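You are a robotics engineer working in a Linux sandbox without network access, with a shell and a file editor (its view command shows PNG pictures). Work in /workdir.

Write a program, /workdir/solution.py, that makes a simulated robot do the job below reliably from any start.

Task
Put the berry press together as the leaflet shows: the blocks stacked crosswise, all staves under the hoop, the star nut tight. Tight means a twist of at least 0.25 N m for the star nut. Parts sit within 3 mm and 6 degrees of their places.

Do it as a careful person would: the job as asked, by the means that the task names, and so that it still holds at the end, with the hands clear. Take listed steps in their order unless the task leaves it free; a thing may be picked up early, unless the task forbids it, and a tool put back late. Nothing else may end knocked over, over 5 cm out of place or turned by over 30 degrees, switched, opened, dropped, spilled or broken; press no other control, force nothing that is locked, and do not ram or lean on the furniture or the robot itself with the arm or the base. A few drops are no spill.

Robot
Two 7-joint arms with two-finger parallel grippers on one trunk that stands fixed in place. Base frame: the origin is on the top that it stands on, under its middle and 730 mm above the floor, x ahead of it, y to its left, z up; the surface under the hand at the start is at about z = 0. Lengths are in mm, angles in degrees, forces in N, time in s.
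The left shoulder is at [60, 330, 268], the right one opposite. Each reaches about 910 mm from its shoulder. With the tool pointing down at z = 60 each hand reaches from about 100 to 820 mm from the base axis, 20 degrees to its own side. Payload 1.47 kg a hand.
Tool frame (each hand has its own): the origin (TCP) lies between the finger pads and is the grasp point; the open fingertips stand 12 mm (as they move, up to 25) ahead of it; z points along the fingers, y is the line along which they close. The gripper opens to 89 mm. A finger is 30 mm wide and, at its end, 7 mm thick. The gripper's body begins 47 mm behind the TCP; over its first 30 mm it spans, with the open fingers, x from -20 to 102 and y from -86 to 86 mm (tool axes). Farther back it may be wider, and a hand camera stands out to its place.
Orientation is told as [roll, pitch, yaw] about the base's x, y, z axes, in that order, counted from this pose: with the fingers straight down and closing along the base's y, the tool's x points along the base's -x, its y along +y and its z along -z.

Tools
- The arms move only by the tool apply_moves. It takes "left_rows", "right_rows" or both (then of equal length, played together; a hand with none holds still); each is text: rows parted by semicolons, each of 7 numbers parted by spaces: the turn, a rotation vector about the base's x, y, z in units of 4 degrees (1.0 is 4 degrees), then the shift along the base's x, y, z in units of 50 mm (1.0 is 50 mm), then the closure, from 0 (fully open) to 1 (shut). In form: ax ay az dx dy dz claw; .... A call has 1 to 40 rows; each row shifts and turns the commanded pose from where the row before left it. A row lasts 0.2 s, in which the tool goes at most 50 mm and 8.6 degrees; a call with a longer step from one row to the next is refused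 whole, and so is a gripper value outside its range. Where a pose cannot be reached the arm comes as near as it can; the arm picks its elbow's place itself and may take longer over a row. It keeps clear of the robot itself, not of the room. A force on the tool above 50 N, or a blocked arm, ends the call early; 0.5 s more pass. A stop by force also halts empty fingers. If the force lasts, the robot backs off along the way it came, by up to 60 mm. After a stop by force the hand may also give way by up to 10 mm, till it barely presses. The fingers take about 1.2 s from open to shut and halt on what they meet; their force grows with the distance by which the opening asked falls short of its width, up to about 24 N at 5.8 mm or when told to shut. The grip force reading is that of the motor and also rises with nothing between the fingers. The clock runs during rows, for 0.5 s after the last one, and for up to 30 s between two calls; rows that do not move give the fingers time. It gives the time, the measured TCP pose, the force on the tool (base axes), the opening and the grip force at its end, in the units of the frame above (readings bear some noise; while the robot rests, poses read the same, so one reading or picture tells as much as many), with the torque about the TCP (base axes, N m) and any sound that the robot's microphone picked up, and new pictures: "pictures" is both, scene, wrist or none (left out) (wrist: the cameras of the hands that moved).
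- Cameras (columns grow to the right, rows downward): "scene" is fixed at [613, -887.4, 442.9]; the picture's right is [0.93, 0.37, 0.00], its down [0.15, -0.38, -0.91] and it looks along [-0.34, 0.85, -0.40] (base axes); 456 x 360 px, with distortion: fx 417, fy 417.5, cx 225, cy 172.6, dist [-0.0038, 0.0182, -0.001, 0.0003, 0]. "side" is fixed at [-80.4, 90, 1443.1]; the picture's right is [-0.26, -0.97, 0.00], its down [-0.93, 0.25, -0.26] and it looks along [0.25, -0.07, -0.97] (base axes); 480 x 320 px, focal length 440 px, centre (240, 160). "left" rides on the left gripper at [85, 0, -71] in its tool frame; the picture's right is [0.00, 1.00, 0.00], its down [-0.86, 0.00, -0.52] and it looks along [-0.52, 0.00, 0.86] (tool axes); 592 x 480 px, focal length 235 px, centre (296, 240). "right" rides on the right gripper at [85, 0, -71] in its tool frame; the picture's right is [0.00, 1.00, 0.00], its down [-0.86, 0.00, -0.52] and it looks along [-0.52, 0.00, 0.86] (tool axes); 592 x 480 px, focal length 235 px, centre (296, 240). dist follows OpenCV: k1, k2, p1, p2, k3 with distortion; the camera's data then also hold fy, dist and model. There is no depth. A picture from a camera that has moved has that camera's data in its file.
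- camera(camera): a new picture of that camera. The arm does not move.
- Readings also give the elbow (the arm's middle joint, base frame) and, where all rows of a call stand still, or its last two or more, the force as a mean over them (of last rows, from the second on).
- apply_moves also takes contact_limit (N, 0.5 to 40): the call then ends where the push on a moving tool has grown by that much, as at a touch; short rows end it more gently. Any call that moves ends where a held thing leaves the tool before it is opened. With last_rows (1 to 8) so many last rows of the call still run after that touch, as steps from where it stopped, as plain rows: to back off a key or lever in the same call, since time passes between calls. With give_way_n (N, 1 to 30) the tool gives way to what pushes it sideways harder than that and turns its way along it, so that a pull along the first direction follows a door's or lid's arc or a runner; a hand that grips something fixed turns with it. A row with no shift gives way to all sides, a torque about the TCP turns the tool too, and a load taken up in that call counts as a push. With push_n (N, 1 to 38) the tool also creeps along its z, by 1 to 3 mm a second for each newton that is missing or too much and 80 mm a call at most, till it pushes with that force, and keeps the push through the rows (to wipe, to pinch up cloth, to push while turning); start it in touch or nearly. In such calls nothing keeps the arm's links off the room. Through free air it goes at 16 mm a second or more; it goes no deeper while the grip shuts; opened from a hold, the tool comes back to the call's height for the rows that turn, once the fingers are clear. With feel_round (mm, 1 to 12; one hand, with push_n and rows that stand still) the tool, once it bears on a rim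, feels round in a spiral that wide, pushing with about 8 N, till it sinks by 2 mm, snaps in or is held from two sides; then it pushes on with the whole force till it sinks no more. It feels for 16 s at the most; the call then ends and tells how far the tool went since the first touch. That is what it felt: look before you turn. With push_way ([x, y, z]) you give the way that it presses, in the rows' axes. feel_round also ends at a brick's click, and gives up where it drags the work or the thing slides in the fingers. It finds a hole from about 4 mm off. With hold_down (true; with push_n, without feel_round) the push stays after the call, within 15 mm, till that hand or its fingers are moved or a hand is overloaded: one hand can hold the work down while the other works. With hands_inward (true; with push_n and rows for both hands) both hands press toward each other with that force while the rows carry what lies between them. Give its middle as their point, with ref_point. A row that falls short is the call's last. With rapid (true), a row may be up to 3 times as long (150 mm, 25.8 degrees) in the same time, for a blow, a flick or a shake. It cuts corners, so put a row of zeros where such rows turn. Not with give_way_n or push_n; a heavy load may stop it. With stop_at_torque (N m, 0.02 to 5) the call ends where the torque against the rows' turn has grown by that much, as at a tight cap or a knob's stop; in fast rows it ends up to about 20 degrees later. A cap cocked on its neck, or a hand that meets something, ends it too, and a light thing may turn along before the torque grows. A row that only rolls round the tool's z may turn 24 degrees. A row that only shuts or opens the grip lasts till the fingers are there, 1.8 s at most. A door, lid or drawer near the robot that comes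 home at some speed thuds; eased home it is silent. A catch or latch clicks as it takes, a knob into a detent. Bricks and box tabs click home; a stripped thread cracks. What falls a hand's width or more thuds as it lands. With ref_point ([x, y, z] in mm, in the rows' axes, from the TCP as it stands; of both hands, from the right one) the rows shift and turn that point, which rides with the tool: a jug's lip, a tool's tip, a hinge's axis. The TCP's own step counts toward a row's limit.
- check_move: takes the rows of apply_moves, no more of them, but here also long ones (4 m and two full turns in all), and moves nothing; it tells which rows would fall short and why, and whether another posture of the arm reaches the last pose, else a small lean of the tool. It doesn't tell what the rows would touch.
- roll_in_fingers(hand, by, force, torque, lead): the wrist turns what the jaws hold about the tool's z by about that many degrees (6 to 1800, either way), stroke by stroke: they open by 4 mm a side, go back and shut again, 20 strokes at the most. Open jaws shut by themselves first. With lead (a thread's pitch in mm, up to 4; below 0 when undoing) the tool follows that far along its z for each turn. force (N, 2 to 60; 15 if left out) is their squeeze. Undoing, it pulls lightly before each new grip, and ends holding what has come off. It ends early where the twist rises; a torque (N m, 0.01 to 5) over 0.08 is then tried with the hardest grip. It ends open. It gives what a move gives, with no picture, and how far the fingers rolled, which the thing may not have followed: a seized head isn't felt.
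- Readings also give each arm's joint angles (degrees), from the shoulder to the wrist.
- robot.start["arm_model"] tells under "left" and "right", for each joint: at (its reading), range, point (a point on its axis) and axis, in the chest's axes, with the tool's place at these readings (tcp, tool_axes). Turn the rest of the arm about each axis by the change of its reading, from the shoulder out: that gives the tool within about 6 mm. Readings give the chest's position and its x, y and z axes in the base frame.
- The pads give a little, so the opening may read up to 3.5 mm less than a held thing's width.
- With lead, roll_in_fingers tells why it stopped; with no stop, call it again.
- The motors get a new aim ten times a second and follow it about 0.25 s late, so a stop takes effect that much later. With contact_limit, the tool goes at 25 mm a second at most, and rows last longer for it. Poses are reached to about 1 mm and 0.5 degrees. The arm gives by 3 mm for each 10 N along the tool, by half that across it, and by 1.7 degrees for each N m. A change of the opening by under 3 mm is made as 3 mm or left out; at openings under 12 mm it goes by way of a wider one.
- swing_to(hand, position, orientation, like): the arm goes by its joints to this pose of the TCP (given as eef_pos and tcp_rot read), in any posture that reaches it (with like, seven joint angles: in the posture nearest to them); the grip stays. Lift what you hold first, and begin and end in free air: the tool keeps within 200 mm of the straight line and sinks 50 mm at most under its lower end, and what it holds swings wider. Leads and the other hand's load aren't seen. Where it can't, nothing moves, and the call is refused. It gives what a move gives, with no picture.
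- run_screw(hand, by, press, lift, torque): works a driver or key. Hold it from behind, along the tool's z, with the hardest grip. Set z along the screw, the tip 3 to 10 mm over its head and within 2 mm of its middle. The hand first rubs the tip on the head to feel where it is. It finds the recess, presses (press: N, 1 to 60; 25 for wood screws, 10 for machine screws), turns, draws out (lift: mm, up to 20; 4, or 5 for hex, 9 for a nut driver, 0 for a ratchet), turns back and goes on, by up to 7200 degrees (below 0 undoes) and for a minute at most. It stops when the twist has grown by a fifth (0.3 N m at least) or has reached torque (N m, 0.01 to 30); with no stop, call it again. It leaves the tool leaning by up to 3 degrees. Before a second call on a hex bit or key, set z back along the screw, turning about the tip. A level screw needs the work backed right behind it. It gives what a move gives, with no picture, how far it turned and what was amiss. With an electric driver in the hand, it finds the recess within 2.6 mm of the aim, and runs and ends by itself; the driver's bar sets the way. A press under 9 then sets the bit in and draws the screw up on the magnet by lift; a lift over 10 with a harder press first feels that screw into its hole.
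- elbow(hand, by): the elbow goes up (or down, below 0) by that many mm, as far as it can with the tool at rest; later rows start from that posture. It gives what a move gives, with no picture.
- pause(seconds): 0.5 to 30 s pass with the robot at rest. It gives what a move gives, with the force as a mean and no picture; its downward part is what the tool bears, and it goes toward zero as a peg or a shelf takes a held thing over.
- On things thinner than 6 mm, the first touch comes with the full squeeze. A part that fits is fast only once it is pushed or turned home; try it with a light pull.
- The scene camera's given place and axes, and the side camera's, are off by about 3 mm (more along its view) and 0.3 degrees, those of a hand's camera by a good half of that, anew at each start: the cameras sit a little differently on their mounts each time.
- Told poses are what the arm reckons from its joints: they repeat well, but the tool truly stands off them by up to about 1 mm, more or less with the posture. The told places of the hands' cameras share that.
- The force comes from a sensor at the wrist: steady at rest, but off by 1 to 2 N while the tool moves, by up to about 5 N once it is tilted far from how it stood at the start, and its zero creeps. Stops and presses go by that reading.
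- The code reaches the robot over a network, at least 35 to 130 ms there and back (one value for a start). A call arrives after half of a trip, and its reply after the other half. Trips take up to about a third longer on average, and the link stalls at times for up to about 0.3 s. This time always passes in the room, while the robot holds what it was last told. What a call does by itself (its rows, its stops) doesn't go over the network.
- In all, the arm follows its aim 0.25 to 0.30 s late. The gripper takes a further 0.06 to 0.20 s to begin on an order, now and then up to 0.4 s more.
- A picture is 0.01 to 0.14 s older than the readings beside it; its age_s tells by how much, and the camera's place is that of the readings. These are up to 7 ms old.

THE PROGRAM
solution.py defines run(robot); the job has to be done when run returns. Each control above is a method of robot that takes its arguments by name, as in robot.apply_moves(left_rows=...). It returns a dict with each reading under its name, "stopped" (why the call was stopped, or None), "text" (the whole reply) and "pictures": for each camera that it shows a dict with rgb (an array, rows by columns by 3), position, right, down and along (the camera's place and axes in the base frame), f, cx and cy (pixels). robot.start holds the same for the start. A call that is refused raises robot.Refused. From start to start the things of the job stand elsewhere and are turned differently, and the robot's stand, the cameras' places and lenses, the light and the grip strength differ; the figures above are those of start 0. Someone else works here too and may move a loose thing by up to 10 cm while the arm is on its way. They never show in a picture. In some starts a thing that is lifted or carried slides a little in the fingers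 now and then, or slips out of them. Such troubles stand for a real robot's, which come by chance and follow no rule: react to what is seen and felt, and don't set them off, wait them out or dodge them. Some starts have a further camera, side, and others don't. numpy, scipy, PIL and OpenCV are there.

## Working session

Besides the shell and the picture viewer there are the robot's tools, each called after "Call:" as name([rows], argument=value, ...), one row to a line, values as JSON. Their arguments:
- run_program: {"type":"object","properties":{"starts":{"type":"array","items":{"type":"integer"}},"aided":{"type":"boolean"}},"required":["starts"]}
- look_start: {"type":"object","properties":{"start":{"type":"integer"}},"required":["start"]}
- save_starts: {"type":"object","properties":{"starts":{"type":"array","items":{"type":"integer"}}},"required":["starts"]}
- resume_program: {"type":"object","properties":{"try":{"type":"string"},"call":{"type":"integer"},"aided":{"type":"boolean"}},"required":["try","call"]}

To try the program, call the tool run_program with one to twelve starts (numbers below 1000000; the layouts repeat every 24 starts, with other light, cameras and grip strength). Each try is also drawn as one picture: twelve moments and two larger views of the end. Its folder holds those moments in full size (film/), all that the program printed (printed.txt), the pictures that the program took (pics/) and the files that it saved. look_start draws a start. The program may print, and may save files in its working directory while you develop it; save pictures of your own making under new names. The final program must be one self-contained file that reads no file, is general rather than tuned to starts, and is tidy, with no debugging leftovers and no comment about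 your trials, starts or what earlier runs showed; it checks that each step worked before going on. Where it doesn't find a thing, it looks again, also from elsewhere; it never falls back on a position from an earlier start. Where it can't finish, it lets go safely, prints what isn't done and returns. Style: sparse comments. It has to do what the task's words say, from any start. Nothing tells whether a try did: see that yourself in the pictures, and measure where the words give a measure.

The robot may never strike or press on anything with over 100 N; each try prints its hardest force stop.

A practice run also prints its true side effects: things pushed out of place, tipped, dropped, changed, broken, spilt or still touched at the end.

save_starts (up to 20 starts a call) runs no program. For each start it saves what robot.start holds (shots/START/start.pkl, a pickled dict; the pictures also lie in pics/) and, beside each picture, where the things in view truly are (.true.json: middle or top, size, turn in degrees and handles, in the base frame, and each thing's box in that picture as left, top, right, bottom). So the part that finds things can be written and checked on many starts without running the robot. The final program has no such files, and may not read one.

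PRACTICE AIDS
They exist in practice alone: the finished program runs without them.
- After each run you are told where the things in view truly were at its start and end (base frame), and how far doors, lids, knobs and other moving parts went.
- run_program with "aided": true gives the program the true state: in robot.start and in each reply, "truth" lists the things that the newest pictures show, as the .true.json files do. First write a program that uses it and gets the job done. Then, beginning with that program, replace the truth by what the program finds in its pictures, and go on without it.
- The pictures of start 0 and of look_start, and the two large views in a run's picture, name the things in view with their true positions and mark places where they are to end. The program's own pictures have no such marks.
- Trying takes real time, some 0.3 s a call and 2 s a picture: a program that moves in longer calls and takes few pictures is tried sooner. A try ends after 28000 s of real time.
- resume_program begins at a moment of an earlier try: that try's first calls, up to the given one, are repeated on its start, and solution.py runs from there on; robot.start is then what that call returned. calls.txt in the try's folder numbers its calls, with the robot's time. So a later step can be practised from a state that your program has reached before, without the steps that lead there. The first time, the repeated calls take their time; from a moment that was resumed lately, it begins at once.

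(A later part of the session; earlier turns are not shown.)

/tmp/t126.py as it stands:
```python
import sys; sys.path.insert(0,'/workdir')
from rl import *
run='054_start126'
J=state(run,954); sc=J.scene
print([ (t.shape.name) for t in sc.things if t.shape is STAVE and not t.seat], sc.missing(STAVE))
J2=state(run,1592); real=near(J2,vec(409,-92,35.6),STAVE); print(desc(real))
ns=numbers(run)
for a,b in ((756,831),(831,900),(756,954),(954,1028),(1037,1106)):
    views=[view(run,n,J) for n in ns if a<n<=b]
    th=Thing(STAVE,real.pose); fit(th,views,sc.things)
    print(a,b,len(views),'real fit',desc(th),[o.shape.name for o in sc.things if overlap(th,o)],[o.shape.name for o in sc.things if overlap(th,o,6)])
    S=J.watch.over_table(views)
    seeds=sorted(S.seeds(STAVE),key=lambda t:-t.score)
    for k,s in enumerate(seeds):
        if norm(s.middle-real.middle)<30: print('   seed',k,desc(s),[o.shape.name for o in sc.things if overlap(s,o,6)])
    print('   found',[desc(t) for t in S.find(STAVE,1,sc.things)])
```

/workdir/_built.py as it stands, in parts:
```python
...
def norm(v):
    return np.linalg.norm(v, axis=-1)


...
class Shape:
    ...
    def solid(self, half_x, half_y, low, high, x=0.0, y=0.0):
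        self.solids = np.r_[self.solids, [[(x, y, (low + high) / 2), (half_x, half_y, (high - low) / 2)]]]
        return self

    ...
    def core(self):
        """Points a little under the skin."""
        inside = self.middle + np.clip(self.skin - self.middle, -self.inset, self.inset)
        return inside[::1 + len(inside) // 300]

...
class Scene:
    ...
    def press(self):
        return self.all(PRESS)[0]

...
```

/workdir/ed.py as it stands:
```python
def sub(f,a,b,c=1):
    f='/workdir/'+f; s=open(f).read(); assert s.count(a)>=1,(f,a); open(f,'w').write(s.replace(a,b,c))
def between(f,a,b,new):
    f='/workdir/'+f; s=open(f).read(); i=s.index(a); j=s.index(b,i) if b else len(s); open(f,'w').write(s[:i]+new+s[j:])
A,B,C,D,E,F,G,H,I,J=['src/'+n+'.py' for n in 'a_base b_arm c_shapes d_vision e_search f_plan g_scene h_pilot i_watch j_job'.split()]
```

```bash
cd /workdir && cat src/c_shapes.py | sed -n 1,216p
```

```text
# ---------------------------------------------------------------- shapes

MAT, MAT_HALF = 8.0, vec(163.5, 419)
SLOT_RADIUS, SLOT_FLOOR, RING_TOP, SPINDLE_TOP = 64.0, 28.2, 43.0, 125.3
NUT_HEIGHT, NUT_ON_TIP = 47.0, 121.0


class Shape:
    """A thing's edges (to see it), skin points (to keep clear of it) and inner boxes (which hide others)."""

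    def __init__(self, name, count=1, colour=None, convincing=0.5):
        self.name, self.count, self.colour, self.convincing = name, count, colour, convincing
        self.points, self.tangents, self.skin = np.empty((3, 0, 3))
        self.faces, self.solids = np.empty((2, 0, 2, 3))
        self.smooth = np.empty(0, bool)

    def line(self, start, end, faces, step, smooth=False):
        length = norm(end - start)
        count = max(4 if length > 10 else 1, round(length / step))
        self.points = np.r_[self.points, start + np.outer((np.arange(count) + 0.5) / count, end - start)]
        self.tangents = np.r_[self.tangents, [unit(end - start)] * count]
        self.faces = np.r_[self.faces, [faces] * count]
        self.smooth = np.r_[self.smooth, [smooth] * count]

    def wall(self, corners, low, high, step=5.0):
        """A round wall, which shows an edge only where it turns away from the eye."""
        outward = unit(np.cross(np.roll(corners, -1, 0) - corners, EZ))
        for corner, faces in zip(corners, zip(np.roll(outward, 1, 0), outward)):
            self.line(corner + low * EZ, corner + high * EZ, faces, step, smooth=True)
        return self

    def outline(self, corners, z, step=6.0, up=EZ, closed=True):
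        """A level edge that runs with the material on its left."""
        corners = corners + z * EZ
        for a, b in list(zip(corners, np.roll(corners, -1, 0)))[:None if closed else -1]:
            outward = unit(np.cross(b - a, EZ))
            self.line(a, b, (up, outward), step)
        return self

    def pad(self, corners, low, high, step=4.0):
        """Skin on the walls and the top of a convex prism."""
        middle = corners.mean(0)
        rim = np.concatenate([np.linspace(a, b, int(norm(b - a) / step) + 1, endpoint=False)
                              for a, b in zip(corners, np.roll(corners, -1, 0))])
        walls = [rim + z * EZ for z in np.linspace(low, high, int((high - low) / step / 1.5) + 2)]
        rings = np.linspace(0, 1, int(norm(rim - middle).min() / step / 2) + 1, endpoint=False)
        top = [middle + share * (rim[::2] - middle) + high * EZ for share in rings]
        self.skin = np.concatenate([self.skin, *walls, *top])
        return self

    def rings(self, radii, z):
        self.skin = np.concatenate([self.skin] + [circle(radius, step=4) + z * EZ for radius in radii])
        return self

    def solid(self, half_x, half_y, low, high, x=0.0, y=0.0):
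        self.solids = np.r_[self.solids, [[(x, y, (low + high) / 2), (half_x, half_y, (high - low) / 2)]]]
        return self

    def middle(self):
        return (self.skin.min(0) + self.skin.max(0)) / 2

    def radius(self):
        return norm(self.skin - self.middle).max()

    def core(self):
        """Points a little under the skin."""
        inside = self.middle + np.clip(self.skin - self.middle, -self.inset, self.inset)
        return inside[::1 + len(inside) // 300]

    def inset(self):
        return np.maximum(np.ptp(self.skin, axis=0) / 2 - 3, 0)

    def box(self, size, step=7.0, skin_step=4.0, rounding=0.6):
        self.half = vec(*size) / 2
        x, y, z = self.half - rounding
        corners = oblong(x, y)
        self.outline(corners, z, step).outline(corners, -z, step, up=-EZ)
        for corner in corners:
            self.line(corner - z * EZ, corner + z * EZ, np.diag(np.sign(corner))[:2], step)
        x, y, z = self.half
        return self.pad(oblong(x, y), -z, z, skin_step).solid(x, y, -z, z)


def wooden(low, high, r, g, b):
    hue = np.degrees(np.arctan2(g - b, r - g))
    return np.sum((hue > low) & (hue < high) & (r - b > 0.07 * (r + g + b))) / (0.9 * len(r) + 1)


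def brown(r, g, b):
    """Glare can wash this colour out, so that it only counts in part."""
    return 0.55 + np.sum(r - b > 0.1 * (r + g + b)) / (1.3 * len(r) + 1)


def colourless(r, g, b):
    return np.sum(np.abs(r - b) < 0.1 * (r + g + b + 30)) / (0.35 * len(r) + 1)


def oblong(x, y):
    return vec((x, y, 0), (-x, y, 0), (-x, -y, 0), (x, -y, 0))


def circle(radius, first=0.0, last=360.0, step=5.0):
    count = max(12, int(np.radians(abs(last - first)) * radius / step))
    return polar(radius, np.linspace(first, last, count, endpoint=abs(last - first) < 360))


def make_press():
    press = Shape('base', convincing=0.3)
    press.outline(circle(79.1, step=8), RING_TOP, 8).outline(polar(54.2, np.arange(360, 0, -18)), RING_TOP, 9)
    for k in range(10):
        slot = flat(0, 0, 0, 36 * k)(oblong(6.35, 15.9)[::-1] + SLOT_RADIUS * EX)
        press.outline(slot, RING_TOP, 7)
    press.outline(circle(97.2, -168, 168, 8), 41.2, 8, closed=False)
    press.outline(circle(91.7, 168, -168, 8), 41.2, 8, closed=False)
    for side in (-1, 1):
        wall = oblong(12, 2) + vec(-109, 15.5 * side, 0)
        press.outline(wall, 41.2, 4).pad(wall, 25, 42)
    press.wall(circle(4.9), 50, SPINDLE_TOP - 2, 8).outline(circle(4.8), SPINDLE_TOP)
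    press.pad(circle(5), SLOT_FLOOR, SPINDLE_TOP)
    press.pad(circle(97), 10, SLOT_FLOOR).rings((54, 62, 70, 79, 92, 97), RING_TOP).rings((54, 97), 36)
    for side in (-75, 75):
        press.solid(3, 14, SLOT_FLOOR, RING_TOP, x=side).solid(14, 3, SLOT_FLOOR, RING_TOP, y=side)
    return press.solid(68, 68, 15, SLOT_FLOOR)


def make_plate():
    arc = circle(50.7, 1, 179)
    notch = vec((-14.9, 0.7, 0), (-5.7, 12.15, 0), (5.7, 12.15, 0), (14.9, 0.7, 0))
    outline = np.r_[arc, notch]
    plate = Shape('half plate', 2, brown, 0.46).outline(outline, 16).outline(outline, 0, 7, up=-EZ)
    return plate.pad(arc, 0, 16).solid(32, 12, 0, 16, y=25)


def make_nut():
    angles = np.arange(0, 360, 7.5)
    lobes, rim = (polar(radius + 1.88 * np.cos(np.radians(6 * angles)), angles) for radius in (22.9, 23.8))
    nut, barrel = Shape('star nut', 1, colourless, 0.38), circle(13.9, step=4)
    nut.outline(lobes, 46.5).outline(rim, 27.1, up=-EZ).outline(barrel, -1.2, up=-EZ)
    nut.wall(barrel, 0, 20, 4).wall(polar(25.7, np.arange(0, 360, 60)), 28.5, 44.5, 4)
    nut.pad(lobes, 28, NUT_HEIGHT).pad(circle(13), 0, 28)
    return nut.solid(9, 9, 0, 28).solid(14, 14, 28, 45).solid(20, 6, 29, 45).solid(6, 20, 29, 45)


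def make_rack():
    rack = Shape('rack', 2, convincing=0.42).box((270, 32, 20), 10, rounding=0)
    for k in range(-2, 3):
        rack.outline(oblong(16.5, 6.7)[::-1] + 54 * k * EX, 10, 8)
    return rack


PRESS, PLATE, NUT, RACK = make_press(), make_plate(), make_nut(), make_rack()
STRAINER = Shape('strainer').outline(circle(52), 3).outline(circle(10.6, step=3), 19).outline(circle(6.1)[::-1], 19)
STRAINER.pad(circle(52), 0, 3).pad(circle(10.6), 3, 19).solid(36, 36, 0, 3)
DISC = Shape('thrust disc').outline(circle(29, step=3), 10).outline(circle(29, step=4), 0, up=-EZ)
DISC.outline(circle(8)[::-1], 10).pad(circle(29), 0, 10)
DISC.solid(7, 18, 0, 10, x=15).solid(7, 18, 0, 10, x=-15).solid(18, 7, 0, 10, y=15).solid(18, 7, 0, 10, y=-15)
HOOP = Shape('hoop').outline(circle(77.6), 18).outline(circle(56.5)[::-1], 18)
HOOP.outline(circle(77.6, step=8), 0, 8, up=-EZ).rings([77.6], 0).rings([77.6], 9).rings((56.5, 67, 77.6), 18)
BLOCK = Shape('block', 4, functools.partial(wooden, 4, 35)).box((74, 22, 26), 6)
STAVE = Shape('stave', 10, functools.partial(wooden, 22, 80), 0.53).box((31, 12, 100), 6, rounding=0.75)
BOARD = Shape('leaflet', convincing=0.42).box((420, 305, 4), 12, 5, 0).solid(210, 150, -80, 1)
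BOARD_SLOPE = 60.0
UNDERLAY = Shape('mat', convincing=0.3).outline(oblong(*MAT_HALF), MAT, 15)
UNDERLAY.skin = Shape('rim').outline(oblong(*MAT_HALF), MAT, 4).points


def make_stand():
    """The robot's camera mast and the feet of its arms."""
    stand = Shape('stand').pad(circle(46), 0, 55).pad(oblong(74, 26) - 6 * EX, 60, 105, 6)
    stand.pad(circle(30) - 30 * EX, 100, 300, 8)
    for y in (-330, 330):
        stand.pad(circle(64) + (60, y, 0), 0, 13).pad(circle(52) + (60, y, 0), 13, 150, 6)
        stand.pad(circle(64) + (60, y, 0), 150, 330, 8).solid(42, 42, 14, 300, 60, y)
    return stand.solid(32, 32, 0, 85).solid(74, 26, 85, 104, -6)


STAND = make_stand()


class Thing:
    def __init__(self, shape, pose, score=0.0):
        self.shape, self.pose, self.score = shape, pose, score
        self.seat, self.moves, self.level = None, 0, False

    @property
    def skin(self):
        return self.pose(self.shape.skin)

    @property
    def middle(self):
        return self.pose(self.shape.middle)


def hand_boxes(opening):
    """Middles and half sizes of the boxes that enclose the gripper; the first four are the fingers."""
    gap, tip = opening / 2, reach(opening)
    spans = [((-15, side * gap, tip - back), (15, side * (gap + thick), tip - front))
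             for front, back, thick in ((0, 10, 7), (10, 40, 12)) for side in (-1, 1)]
    spans += [((-15, side * min(gap, 20), -60), (15, side * (gap + thick), tip - front))
              for front, thick in ((40, 24), (55, 41)) for side in (-1, 1)]
    spans += [((-20, -53, -72), (26, 53, -47)), ((-28, -53, -85), (30, 53, -72)), ((-38, -53, -160), (38, 53, -85)),
              ((-58, -18, -115), (-35, 18, -80)), ((70, -15, -98), (104, 15, -60)), ((35, -8, -125), (85, 8, -85))]
    spans = np.array(spans, float)
    return spans.mean(1), np.abs(spans[:, 1] - spans[:, 0]) / 2


CORNERS = np.array(list(itertools.product((-1, 1), repeat=3)), float)


def hand_corners(opening):
    middles, halves = hand_boxes(opening)
    return middles[:, None] + halves[:, None] * CORNERS
```

```bash
cd /workdir && python3 - <<'E'
from ed import *
sub(C,"""    return press.solid(68, 68, 15, SLOT_FLOOR)
""","""    rim = norm(press.core[:, :2]) > 75
    press.core[rim] = press.core[rim] * (0.97, 0.97, 1) - 4 * EZ
    return press.solid(68, 68, 15, SLOT_FLOOR)
""")
E
python3 /tmp/t126.py | grep -v seed; ls *.py
```

```text
[] 1
stave       [408.8 -91.9  35.6] yaw -152.1 tilt  63.0 sc 0.73
756 831 23 real fit stave       [409.1 -92.4  34.9] yaw -151.7 tilt  62.8 sc 0.78 [] []
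   found ['stave       [409.1 -92.5  34.9] yaw   28.3 tilt 117.2 sc 0.78']
831 900 22 real fit stave       [409.3 -92.6  35.1] yaw -151.3 tilt  62.3 sc 0.73 [] []
   found ['stave       [409.3 -92.6  35.1] yaw -151.2 tilt  62.3 sc 0.74']
756 954 63 real fit stave       [409.2 -92.5  34.9] yaw -151.8 tilt  62.6 sc 0.79 [] []
   found ['stave       [409.2 -92.5  34.9] yaw   28.3 tilt 117.4 sc 0.79']
954 1028 24 real fit stave       [409.3 -92.4  34.9] yaw -151.5 tilt  62.5 sc 0.76 [] []
   found ['stave       [409.3 -92.4  34.9] yaw -151.5 tilt  62.5 sc 0.76']
1037 1106 21 real fit stave       [409.2 -92.3  34.7] yaw -152.2 tilt  62.8 sc 0.78 [] []
   found ['stave       [409.3 -92.3  34.6] yaw   27.6 tilt 117.1 sc 0.78']
_built.py
crop.py
dev.py
ed.py
harness.py
kin0.py
lib0.py
m1.py
m2.py
m3.py
m4.py
m5.py
meas.py
mont.py
rl.py
showv.py
solution.py
t1.py
t2.py
t_audit.py
t_cmp.py
t_col.py
t_crops.py
t_false.py
t_find.py
t_gap.py
t_grasp.py
t_load.py
t_mem.py
t_nut.py
t_nut2.py
t_nut3.py
t_nut4.py
t_nut5.py
t_nut6.py
t_plan.py
t_plate.py
t_probe.py
t_real.py
t_refine.py
t_rest.py
t_routes.py
t_single.py
t_slips.py
t_survey.py
t_table.py
t_tmp.py
t_top.py
t_trace.py
truth.py
vt.py
xp.py
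```

```bash
cd /workdir && ./brief 054_start130 054_start118 054_start115 054_start113 | cut -c1-170 | grep -v "PLAN upper"
```

```text
== 054_start130
 109   125  281 SURVEY  ['(-3.1 -0.4 2.0 -0.1 -1.0 -0.8)', '(0.1 -0.3 -3.3 0.8 -0.4 -2.0)'] missing []
 119   177  327 TROUBLE the left hand did not get through
 120   178  328 FIND ([array([285.24, 173.  ,  47.26])],) 0
 178   224  388 SURVEY  ['(-3.1 -0.4 2.0 -0.1 -1.0 -0.8)', '(0.1 -0.3 -3.3 0.8 -0.4 -2.0)'] missing []
 219   308  498   CHECK half plate (314.7 -25.2 47.8) y-86.6 t0.1 sc0.49L seated (0.9 3.4)  
 219   308  500 PLAN shove ASIDE 2.8s half plate (231.9 358.2 15.9) y75.9 t0.0 sc0.76L left (28.4 34.9 -0.0) gap 13.3
 231   329  524 TROUBLE could not make out or take hold of: half plate
 231   329  524 FIND ([array([257.8 , 390.03,  15.88])],) 0
 289   377  568   GONE ['half plate (257.8 390.0 15.9) y75.9 t0.0 sc0.00L']
 289   377  570 SURVEY  ['(-3.1 -0.4 2.0 -0.1 -1.0 -0.8)', '(0.1 -0.3 -3.3 0.8 -0.4 -2.0)'] missing []
 289   377  572 PLAN shove ASIDE 2.7s half plate (231.9 358.5 15.9) y75.8 t0.0 sc0.78L left (28.5 34.9 -0.0) gap 13.3
 300   406  604 TROUBLE could not make out or take hold of: half plate
 300   406  604 FIND ([array([257.87, 390.3 ,  15.91])],) 1
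 376   463  656   GONE ['half plate (257.9 390.3 15.9) y75.8 t0.0 sc0.00L']
 376   463  659 SURVEY  ['(-3.1 -0.4 2.0 -0.1 -1.0 -0.8)', '(0.1 -0.3 -3.3 0.8 -0.4 -2.0)'] missing []
 376   463  663 PLAN shove ASIDE 3.1s half plate (240.7 379.9 15.6) y92.8 t0.0 sc0.72L left (44.9 2.2 0.0) gap 8.5
 409   529  734 TROUBLE the half plate has slipped out
 410   530  734 FIND ([array([265.41, -23.97,  61.03])],) 2
 479   618  832 AUDIT 5
 479   618  834      half plate (262.4 -22.1 47.8) y87.7 t0.1 sc0.69L LOOSE  
 479   618  834 SURVEY  ['(-3.1 -0.4 2.0 -0.1 -1.0 -0.8)', '(0.1 -0.3 -3.3 0.8 -0.4 -2.0)'] missing []
 507   661  916 AUDIT 5
 510   672  934    REFUSED swing_to it found no way there; nothing moved
 512   675  937    REFUSED swing_to it found no way there; nothing moved
 514   678  940    REFUSED swing_to it found no way there; nothing moved
 516   680  941    REFUSED swing_to it found no way there; nothing moved
 516   680  941 TROUBLE no clear way for the right arm
 516   680  953 PLAN lower blocks 11.6s block (91.6 -75.2 10.9) y119.0 t90.0 sc0.82L left ASIDE to (195.1 154.2 18.9) gap 9.1 13.0 cost 4.9 2.0 4.1 w 26 op 48 38 tilt 20 
 537   729 1009 PLAN lower blocks 9.4s block (193.9 154.4 18.9) y119.6 t90.0 sc0.50L left ASIDE to (195.1 154.2 20.9) gap 30.0 20.8 cost 6.8 1.5 11.0 w 74 op 89.0 86 tilt
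 581   818 1107 PLAN lower blocks 6.5s block (98.5 49.5 16.9) y-168.4 t6.7 sc0.80 right ASIDE to (175.1 144.2 20.9) gap 14.5 22.2 cost 2.6 0.0 3.1 w 22 op 44 34 tilt 8 15
 593   846 1128 TROUBLE the right hand did not get through
 594   847 1129 FIND ([array([ 99.24,  50.49, 156.  ])],) 0
 653   895 1182 SURVEY  ['(-3.1 -0.4 2.0 -0.1 -1.0 -0.8)', '(0.1 -0.3 -3.3 0.8 -0.4 -2.0)'] missing []
 653   895 1184 PLAN lower blocks 1.8s block (147.3 257.4 20.9) y23.9 t0.0 sc0.78L left ASIDE to (185.1 214.2 20.9) gap 18.4 30.0 cost 11.7 1.8 8.2 w 22 op 44 34 tilt 45 
 930  1391 1859 AUDIT 5
 995  1503 2101   LOWER the stave does not go in calls 26 height 16.5 side (2.3 -1.6)
 995  1503 2101 TROUBLE the stave does not go in
 996  1504 2104   REPLAN put 0
1009  1522 2141 FIND ([array([278.46, -24.63,  75.65]), array([175.32, 114.97,  57.94])],) 0
1069  1568 2179   GONE ['stave (175.3 115.0 57.9) y-118.0 t0.0 sc0.41L']
1084  1596 2205 AUDIT 5
1084  1596 2205 SURVEY  ['(-3.1 -0.4 2.0 -0.1 -1.0 -0.8)', '(0.1 -0.3 -3.3 0.8 -0.4 -2.0)'] missing []
1275  2091 3210   NUT TOP 1.4413601349978649
1276  2094 3212 END undone [] robot time 2912
== 054_start118
  98   126  267 SURVEY  ['(-1.7 -0.7 3.2 -0.6 0.2 0.4)', '(-0.5 -0.1 3.3 -0.4 0.3 -1.6)'] missing []
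 108   177  308 TROUBLE could not make out or take hold of: strainer
 108   177  308 FIND ([array([392.05,  99.9 ,  17.51])],) 0
 167   221  367   GONE ['strainer (392.0 99.9 17.5) y90.0 t0.0 sc0.80L']
 167   221  368 SURVEY  ['(-1.7 -0.7 3.2 -0.6 0.2 0.4)', '(-0.5 -0.1 3.3 -0.4 0.3 -1.6)'] missing []
 216   312  552   LOWER the strainer does not go in calls 33 height 101.6 side (-2.4 1.4)
 216   312  552 TROUBLE the strainer does not go in
 217   312  554   REPLAN put 0
 232   332  586 FIND ([array([328.51, -74.93,  75.65]), array([245.59, 274.75,  17.59])],) 1
 325   418  659 AUDIT 5
 325   418  659 SURVEY  ['(-1.7 -0.7 3.2 -0.6 0.2 0.4)', '(-0.5 -0.1 3.3 -0.4 0.3 -1.6)'] missing []
 447   633  956 TROUBLE could not make out or take hold of: block
 447   633  956 FIND ([array([ 154.1 , -370.45,   10.97])],) 0
 450   641  962 SURVEY the right hand did not get through ['(-1.7 -0.7 3.2 -0.6 0.2 0.4)', '(-0.5 -0.1 3.3 -0.4 0.3 -1.6)'] missing []
 450   641  962 TROUBLE in recover the right hand did not get through
 450   641  962 FIND ([array([ 154.1 , -370.45,   10.97])],) 1
 524   693 1024 SURVEY  ['(-1.7 -0.7 3.2 -0.6 0.2 0.4)', '(-0.5 -0.1 3.3 -0.4 0.3 -1.6)'] missing []
 535   729 1050    REFUSED swing_to it found no way there; nothing moved
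 776  1145 1575 AUDIT 4
 910  1379 1930 AUDIT 5
1042  1768 2709   NUT TOP 1.6413601349978535
1043  1770 2711 END undone [] robot time 2482
== 054_start115
 102   126  271 SURVEY  ['(1.8 -0.5 2.5 -0.2 -0.7 -0.8)', '(-2.4 2.8 -1.0 -0.3 3.1 -2.3)'] missing []
 141   236  410 TROUBLE the half plate has slipped out
 142   237  413 FIND ([array([316.32,  24.3 ,  57.07])],) 0
 144   238  416 SURVEY the left hand did not get through ['(1.8 -0.5 2.5 -0.2 -0.7 -0.8)', '(-2.4 2.8 -1.0 -0.3 3.1 -2.3)'] missing [('half plate', 1)]
 144   238  416 TROUBLE in recover the left hand did not get through
 144   238  416 FIND ([array([316.32,  24.3 ,  57.07])],) 1
 236   318  495 AUDIT 5
 236   318  497      half plate (315.3 16.1 47.6) y107.8 t0.0 sc0.72L LOOSE  
 236   318  497 SURVEY  ['(1.8 -0.5 2.5 -0.2 -0.7 -0.8)', '(-2.4 2.8 -1.0 -0.3 3.1 -2.3)'] missing []
 264   365  575 AUDIT 5
 264   365  575 PLAN half plates 0.2s half plate (263.9 377.4 15.8) y80.5 t0.0 sc0.85L left ASIDE to (275.2 289.4 8.0) gap 22.7 30.0 cost 8.6 1.0 2.7 w 50 op 72 62 tilt 1
 618   983 1360    SOUND ['thud']
 618   983 1360 TROUBLE the left arm was stopped on its way
 619   984 1364 FIND ([array([364.15, 207.71, 218.65])],) 0
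 676  1032 1446 SURVEY  ['(1.8 -0.5 2.5 -0.2 -0.7 -0.8)', '(-2.4 2.8 -1.0 -0.3 3.1 -2.3)'] missing []
 686  1059 1480    SOUND ['thud']
 686  1059 1480 TROUBLE the left hand did not get through
 687  1060 1482 FIND ([array([362.09, 208.18, 218.03])],) 1
 762  1123 1556 SURVEY  ['(1.8 -0.5 2.5 -0.2 -0.7 -0.8)', '(-2.4 2.8 -1.0 -0.3 3.1 -2.3)'] missing []
 781  1174 1620    SOUND ['thud']
 782  1174 1621 TROUBLE could not make out or take hold of: stave
 782  1174 1621 FIND ([array([365.51, 205.56,  58.01])],) 2
 835  1230 1675   GONE ['stave (365.5 205.6 58.0) y-60.0 t0.0 sc0.08L']
 835  1230 1680 SURVEY  ['(1.8 -0.5 2.5 -0.2 -0.7 -0.8)', '(-2.4 2.8 -1.0 -0.3 3.1 -2.3)'] missing []
1004  1699 2561   NUT TOP 1.3413601349978137
1005  1701 2564 END undone [] robot time 2328
== 054_start113
 108   129  271 SURVEY  ['(-0.6 -0.1 -1.4 1.8 -0.8 -1.8)', '(0.7 -0.1 -0.3 0.2 -1.9 2.1)'] missing []
 118   181  319    SOUND ['thud']
 118   181  319 TROUBLE the left hand did not get through
 119   182  320 FIND ([array([397.66, 102.57, 176.92])],) 0
 175   225  376 SURVEY  ['(-0.6 -0.1 -1.4 1.8 -0.8 -1.8)', '(0.7 -0.1 -0.3 0.2 -1.9 2.1)'] missing []
 536   867 1177   CHECK stave (360.3 -135.9 86.3) y-165.1 t0.1 sc0.43L seated (1.3 3.2)  
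 710  1337 2177   NUT TOP 1.7413601349978762
 711  1340 2179 END undone [] robot time 1978
```

```bash
cd /workdir && ./lg 054_start126 204 214 all | cut -c1-230; echo; ./lg 054_start118 440 453 all | cut -c1-230; echo; ./lg 054_start115 136 147 all | cut -c1-230; echo; ./lg 054_start130 219 232 all | cut -c1-200
```

```text
 204   341  529       . apply l (198.1 402.0 87.3) (0.0 30.3 23.6) F (0.4 0.4 -0.1) op 88.8 j7 172 
 205   341  530    refine block (189.1 397.7 21.0) y113.4 t0.0 sc0.69L moved (-0.1 0.1 -0.0) 0.1  
 206   344  532       . apply l (198.0 401.7 37.0) (-0.1 30.3 23.6) F (0.4 0.3 -0.3) op 88.8 j7 175 
 207   346  536       . apply l (198.0 401.8 37.4) (-0.1 29.9 23.5) F (0.6 0.5 0.3) op 74.1 j7 175 
 209   348  540       . apply l (198.4 401.9 61.3) (-0.1 30.1 23.5) F (0.9 1.0 -0.5) op 45.6 j7 174 stopped in row 5 (left hand): the held thing left the tool
 209   348  540 TROUBLE the left hand did not get through
 210   349  544       . apply l (198.9 402.1 61.7) (0.0 29.8 23.7) F (0.5 1.7 2.5) op 0.0 j7 174 
 210   349  544 FIND ([array([189.97, 398.18,  45.25])],) 0
 212   350  546       . apply l (198.1 401.7 109.8) (0.1 30.0 23.6) F (0.1 0.4 -0.4) op 0.0 j7 172 stopped in row 2 (left hand): the held thing left the tool
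 212   350  546 SURVEY the left hand did not get through ['(0.0 -1.2 -0.2 -1.6 0.9 1.9)', '(0.0 -0.2 2.6 0.7 -0.0 0.3)'] missing [('block', 1)]
 212   350  546 TROUBLE in recover the left hand did not get through
 212   350  546 FIND ([array([189.97, 398.18,  45.25])],) 1
 214   351  548       . apply l (197.7 401.2 197.0) (0.1 29.9 23.6) F (0.4 0.3 -0.5) op 0.0 j7 170 

 440   622  947       . apply r (340.8 -103.5 197.3) (-0.3 -30.0 90.5) F (1.0 -1.1 -0.5) op 88.9 j7 91 
 441   624  949       . swing r (273.7 -230.9 215.9) (22.7 2.6 53.1) F (0.4 -0.7 0.2) op 88.9 j7 134 
 442   626  950       . swing r (168.2 -368.9 197.0) (0.1 44.8 4.8) F (0.2 0.1 0.6) op 88.9 j7 170 
 445   632  954       . apply r (168.0 -369.1 75.1) (0.0 44.9 4.9) F (0.1 -0.2 0.8) op 88.9 j7 174 
 446   632  955    refine block (154.1 -370.4 11.0) y95.2 t90.0 sc0.75L moved (-0.5 0.1 -0.0) 0.3  
 447   633  956       . apply r (168.1 -369.1 68.4) (0.0 44.9 4.9) F (0.3 -0.3 0.8) op 88.9 j7 174 
 447   633  956 TROUBLE could not make out or take hold of: block
 447   633  956 FIND ([array([ 154.1 , -370.45,   10.97])],) 0
 448   633  957    CHECK right hand would fall short: row 1 (row 1: the arm would meet the robot's body; short by 170.0 mm and 0.0 degrees; another posture of the arm reaches the last pose)
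 450   641  962       . apply r (179.2 -373.0 239.4) (0.0 44.8 5.0) F (0.1 -0.5 0.6) op 88.9 j7 168 
 450   641  962 SURVEY the right hand did not get through ['(-1.7 -0.7 3.2 -0.6 0.2 0.4)', '(-0.5 -0.1 3.3 -0.4 0.3 -1.6)'] missing []
 450   641  962 TROUBLE in recover the right hand did not get through
 450   641  962 FIND ([array([ 154.1 , -370.45,   10.97])],) 1
 451   643  964       . swing r (269.8 -470.3 350.5) (0.0 0.1 79.8) F (0.1 -0.9 0.1) op 88.9 j7 66 
 453   646  966       . apply l (216.4 469.7 220.6) (0.1 40.4 -29.8) F (0.9 -0.1 -0.1) op 86.1 j7 127 

 137   226  395    load half plate (313.4 25.0 175.9) y90.8 t0.2 sc0.49 in hand (-0.4 -0.1 -0.0) (0.0 0.0 -0.4) 
 137   226  395    press moved (0.1 0.5 0.0) 0.19 (339.9 26.3 8.5 0.0 -0.0 -0.1)
 138   231  401       . apply l (315.0 58.9 96.3) (-0.3 12.0 89.2) F (0.0 0.0 -0.3) op 46.2 j7 -62 
 139   231  402    load half plate (313.6 25.5 71.0) y90.4 t0.2 sc0.42 in hand (0.7 0.4 -0.2) (0.0 0.0 -0.7) 
 139   231  402    press moved (-0.1 -0.3 0.0) 0.03 (339.8 26.0 8.4 0.2 -0.2 -0.0)
 140   232  403       . apply l (315.1 58.8 96.5) (-0.3 12.0 88.7) F (-0.5 0.1 -0.5) op 46.2 j7 -62 
 141   236  410       . apply l (317.5 58.5 81.4) (-0.5 12.4 88.6) F (-0.4 3.4 11.6) op 23.3 j7 -65 stopped in row 17 (left hand): TOUCH
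 141   236  410   LOWER the half plate has slipped out calls 1 height 8.5 side (0.0 0.0)
 141   236  410 TROUBLE the half plate has slipped out
 142   237  413       . apply l (317.8 57.7 82.4) (-0.7 12.0 88.7) F (-0.2 1.0 11.2) op 0.0 j7 -64 
 142   237  413 FIND ([array([316.32,  24.3 ,  57.07])],) 0
 144   238  416       . apply l (314.4 59.5 134.9) (-0.3 11.8 88.7) F (-0.5 0.2 -0.3) op 0.0 j7 -59 stopped in row 3 (left hand): the held thing left the tool
 144   238  416 SURVEY the left hand did not get through ['(1.8 -0.5 2.5 -0.2 -0.7 -0.8)', '(-2.4 2.8 -1.0 -0.3 3.1 -2.3)'] missing [('half plate', 1)]
 144   238  416 TROUBLE in recover the left hand did not get through
 144   238  416 FIND ([array([316.32,  24.3 ,  57.07])],) 1
 146   240  418       . apply l (314.3 59.7 195.2) (-0.3 11.8 88.8) F (-0.2 -0.1 -0.2) op 0.0 j7 -56 

 219   308  498    refine half plate (314.7 -25.2 47.8) y-86.6 t0.1 sc0.49L moved (-0.3 -0.4 -0.0) 3.3  True
 219   308  498    press moved (0.2 -0.3 0.0) 0.08 (289.5 -25.9 8.2 0.0 -0.0 0.0)
 219   308  498   CHECK half plate (314.7 -25.2 47.8) y-86.6 t0.1 sc0.49L seated (0.9 3.4)  
 219   308  500 PLAN shove ASIDE 2.8s half plate (231.9 358.2 15.9) y75.9 t0.0 sc0.76L left (28.4 34.9 -0.0) gap 13.3
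 221   312  503       . apply l (314.3 -53.5 193.2) (0.0 0.0 89.9) F (0.5 -0.1 -0.5) op 60.9 j7 -34 
 222   314  504       . apply l (314.3 -53.7 193.1) (0.0 0.0 89.9) F (0.5 0.0 -0.4) op 0.0 j7 -34 
 223   317  507       . swing l (214.1 299.1 196.0) (-0.3 45.1 50.6) F (-0.1 0.1 0.1) op 0.0 j7 -155 
 226   322  512       . apply l (214.2 299.4 85.3) (-0.1 45.1 50.6) F (0.2 0.4 0.0) op 0.0 j7 -164 
 227   322  513    refine half plate (231.9 358.2 15.9) y75.9 t0.0 sc0.00L moved (0.0 0.0 0.0) 0.0  
 228   326  516       . apply l (214.0 299.2 36.1) (-0.1 45.1 50.6) F (-1.1 -0.1 2.1) op 0.0 j7 -169 
 229   327  520       . apply l (214.7 298.9 35.8) (0.2 45.2 50.7) F (0.0 0.1 0.2) op 0.0 j7 -168 stopped in row 3 (left hand): TOUCH
 230   329  523       . apply l (212.2 297.2 85.7) (0.1 44.9 50.8) F (0.0 -0.5 -0.2) op 0.0 j7 -163 
 231   329  524    refine half plate (257.8 390.0 15.9) y75.9 t0.0 sc0.00L moved (0.0 0.0 0.0) 0.0  
 231   329  524   CHECK half plate (257.8 390.0 15.9) y75.9 t0.0 sc0.00L aside   could not make out or take hold of: half plate
 231   329  524 TROUBLE could not make out or take hold of: half plate
 231   329  524 FIND ([array([257.8 , 390.03,  15.88])],) 0
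```

```bash
cd /workdir && cat src/b_arm.py
```

```text
# ---------------------------------------------------------------- arms

FULL_OPENING = 89.0
LINK_RADIUS, SELF_GAP = 55.0, 58.0
SPHERE = np.concatenate([polar(np.cos(a), np.arange(0, 360, 24), np.sin(a)) for a in np.linspace(-1.2, 1.2, 7)])
CAMERA = vec(85, 0, -71)


def reach(opening):
    """How far the fingertips stand ahead of the TCP."""
    return np.sqrt(55.0 ** 2 - (opening / 2 - 9) ** 2) - 30


def hand_at(tip, R, opening):
    return Pose(tip - R[:, 2] * reach(opening), R)


class Chain:
    """Kinematics of one arm, for many postures at once."""

    def __init__(self, start, name):
        model = start['arm_model'][name]
        chest = Pose(start['chest position'], np.transpose(start['chest axes']))
        self.home = vec(*model['at'])
        self.limits = np.array(model['range'], float)
        self.points = chest(model['point'])
        self.axes = unit(np.array(model['axis'], float) @ chest.R.T)
        self.skew = np.cross(np.eye(3), self.axes[:, None, :])
        tool_axes = Rotation.from_matrix(chest.R @ np.transpose(model['tool_axes'])).as_matrix()
        self.tool = Pose(chest(model['tcp']), tool_axes)

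    def forward(self, joints):
        a = np.radians(joints - self.home)[..., None, None]
        turns = np.eye(3) + np.sin(a) * self.skew + (1 - np.cos(a)) * (self.skew @ self.skew)
        R, t = np.tile(np.eye(3), (len(joints), 1, 1)), np.zeros((len(joints), 3))
        points, axes = np.empty((2, len(joints), 7, 3))
        for i in range(7):
            points[:, i], axes[:, i] = R @ self.points[i] + t, R @ self.axes[i]
            R = R @ turns[:, i]
            t = points[:, i] - R @ self.points[i]
        return R @ self.tool.t + t, R @ self.tool.R, points, axes

    def pose(self, joints):
        t, R, _, _ = self.forward(joints[None])
        return Pose(t[0], R[0])

    def solve(self, poses, seed=None, margin=4.0):
        """Elbow-up postures for these tool poses, a margin off the joints' ends, and whether each is reached."""
        goal_t, goal_R = np.array([p.t for p in poses]), np.array([p.R for p in poses])
        if seed is None:
            joints = np.tile(vec(0, -10, 0, 115, 0, 70, 0), (len(poses), 1))
            to_wrist = goal_t - 200 * goal_R[:, :, 2] - self.points[0]
            for i, wanted in ((0, to_wrist), (6, goal_R[:, :, 0] + 0.5 * goal_R[:, :, 2])):
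                t, R, _, axes = self.forward(joints)
                now = R[:, :, 0] if i else t - self.points[0]
                joints[:, i] += np.sign(axes[:, i, 2]) * (heading(wanted.T) - heading(now.T))
                joints[:, i] = (joints[:, i] + 180) % 360 - 180
        else:
            joints = np.broadcast_to(seed, (len(poses), 7)).astype(float)
        for step in range(40):
            t, R, points, axes = self.forward(joints)
            error = np.c_[(goal_t - t) / 300, np.radians(rotvec(goal_R @ R.transpose(0, 2, 1)))]
            J = np.concatenate([np.cross(axes, t[:, None] - points) / 300, axes], 2)
            unwinding = joints[:, 6:] * np.sum(J[:, 6] * error, 1, keepdims=True) < 0
            J[:, 6] *= unwinding | (np.abs(joints[:, 6:]) < self.limits[6, 1] - margin - 1)
            inverse = J @ np.linalg.inv(J.transpose(0, 2, 1) @ J + 3e-4 * np.eye(6))
            change = np.degrees(inverse @ error[..., None])
            if seed is None and step < 25:
                wish = -joints * vec(0, 0, 0.5, 0, 0.1, 0, 0)
                change += (np.eye(7) - inverse @ J.transpose(0, 2, 1)) @ wish[..., None]
            size = np.abs(change).max(1)
            joints += change[..., 0] * np.minimum(1, 20 / (size + 1e-9))
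            joints = np.clip(joints, self.limits[:, 0] + margin, self.limits[:, 1] - margin)
            if size.max() < 0.02:
                break
        return joints, norm(error) < 0.004


def links(points):
    """Middles of the balls that fill an arm, from the shoulder out."""
    joints = points[:, [1, 2, 3, 5, 6]]
    return np.hstack([np.linspace(joints[:, k], joints[:, k + 1], n, axis=1) for k, n in enumerate((8, 2, 9, 3))])


class Arm:
    def __init__(self, robot, name):
        self.robot, self.name = robot, name
        self.side = 1 if name == 'left' else -1
        self.chain, self.mount = Chain(robot.start, name), Mount()
        self.claw, self.width = 0.0, 0.0
        self.load = self.hold = self.taken = None
        self.shunned = []
        self.home = Pose((270, 470 * self.side, 350), hand_down(-80 * self.side))
        self.home_joints = self.chain.solve([self.home])[0][0]
        _, _, points, axes = self.chain.forward(self.home_joints[None])
        shoulder = points[0, 0] - np.r_[np.outer((40, 80, 120), EZ), 50 * self.side * axes[:, 1]]
        self.home_balls = np.r_[links(points)[0], shoulder]
        self.read(robot.start)
        self.aim = self.pose

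    def home_skin(self, gap):
        """Points that stand off the parked arm by a gap."""
        balls = self.home_balls[:, None] + (LINK_RADIUS + gap) * SPHERE
        return np.r_[balls.reshape(-1, 3), self.home(hand_corners(FULL_OPENING).reshape(-1, 3))]

    def read(self, reply):
        def value(key):
            return np.array(reply[f'{self.name}_{key}'], float)

        turned = Rotation.from_euler('xyz', value('tcp_rot'), degrees=True).as_matrix()
        self.pose = Pose(value('eef_pos'), turned @ DOWN)
        self.joints, self.opening = value('joint angles'), float(value('opening'))
        self.force, self.stopped = value('wrist_force'), reply.get('stopped')
        if self.load:
            self.load.pose = self.pose @ self.hold
        return reply

    @property
    def carried(self):
        return self.hold(self.load.shape.skin) if self.load else np.empty((0, 3))

    @property
    def empty(self):
        return self.opening < self.width - 5

    @contextlib.contextmanager
    def trying(self, hand):
        """A hand pose that leads to trouble is not planned again."""
        try:
            yield
        except Trouble:
            if not (self.load and self.empty):
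                self.shunned.append(hand)
            raise

    def shuns(self, hand):
        return any(np.less(hand.gap(bad), (11, 20)).all() for bad in self.shunned)

    def rows(self, poses):
        steps = [np.r_[rotvec(b.R @ a.R.T) / 4, (b.t - a.t) / 50, self.claw] for a, b in zip(poses, poses[1:])]
        return {f'{self.name}_rows': ';'.join(' '.join(f'{v:.5f}' for v in step) for step in steps)}

    def move(self, *path, pace=30.0, rest=0, **options):
        """Goes straight through these poses, at so many mm a row; true if nothing stopped the arm."""
        poses = [self.aim]
        for goal, step in zip(path, np.broadcast_to(pace, len(path))):
            start = poses[-1]
            distance, degrees = start.gap(goal)
            count = int(max(1, np.ceil(distance / step), np.ceil(degrees / min(8, 1 + step / 4))))
            poses += [start.toward(goal, (k + 1) / count) for k in range(count)]
        poses += poses[-1:] * rest
        for first in range(0, len(poses) - 1, 40):
            part = poses[first:first + 41]
            self.read(self.robot.apply_moves(**self.rows(part), **options))
            self.aim = self.pose if 'push_n' in options else part[-1]
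            if self.stopped:
                passed = [a.toward(b, share) for a, b in zip(part, part[1:]) for share in np.linspace(0, 1, 11)]
                nearest = min(passed, key=lambda pose: sum(pose.gap(self.pose)))
                self.aim = nearest if nearest.gap(self.pose)[0] < 4 else self.pose
                return False
        return True

    def shift(self, by, **options):
        return self.move(self.aim.shifted(by), **options)

    def go(self, *path, **options):
        """A move through free air that has to arrive."""
        if not self.move(*path, **options) or max(self.pose.gap(path[-1])) > 3:
            self.aim = self.pose
            raise Trouble(f'the {self.name} hand did not get through')

    def reaches(self, *path):
        return 'every row is in reach' in self.robot.check_move(**self.rows([self.aim, *path]))['text']

    def set_opening(self, opening):
        """The fingers go there with the next move."""
        self.claw = float(np.clip(1 - opening / FULL_OPENING, 0, 1))

    def grip(self, opening):
        self.set_opening(opening)
        self.move(rest=1)

    def swing(self, pose, joints):
        angles = Rotation.from_matrix(pose.R @ DOWN).as_euler('xyz', degrees=True)
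        try:
            self.read(self.robot.swing_to(hand=self.name, position=pose.t.tolist(), orientation=angles.tolist(),
                                          like=joints.tolist()))
        except self.robot.Refused:
            return False
        self.aim = pose
        if self.stopped or max(self.pose.gap(pose)) > 4:
            self.aim = self.pose
            raise Trouble(f'the {self.name} arm was stopped on its way')
        return True

    def roll(self, by, **options):
        self.read(self.robot.roll_in_fingers(hand=self.name, by=by, force=20, **options))
        self.aim = self.pose
        self.set_opening(self.opening)

    def look(self):
        picture = self.robot.camera(camera=self.name)['pictures'][self.name]
        return View(picture, self.mount, self.pose, self.opening)
```

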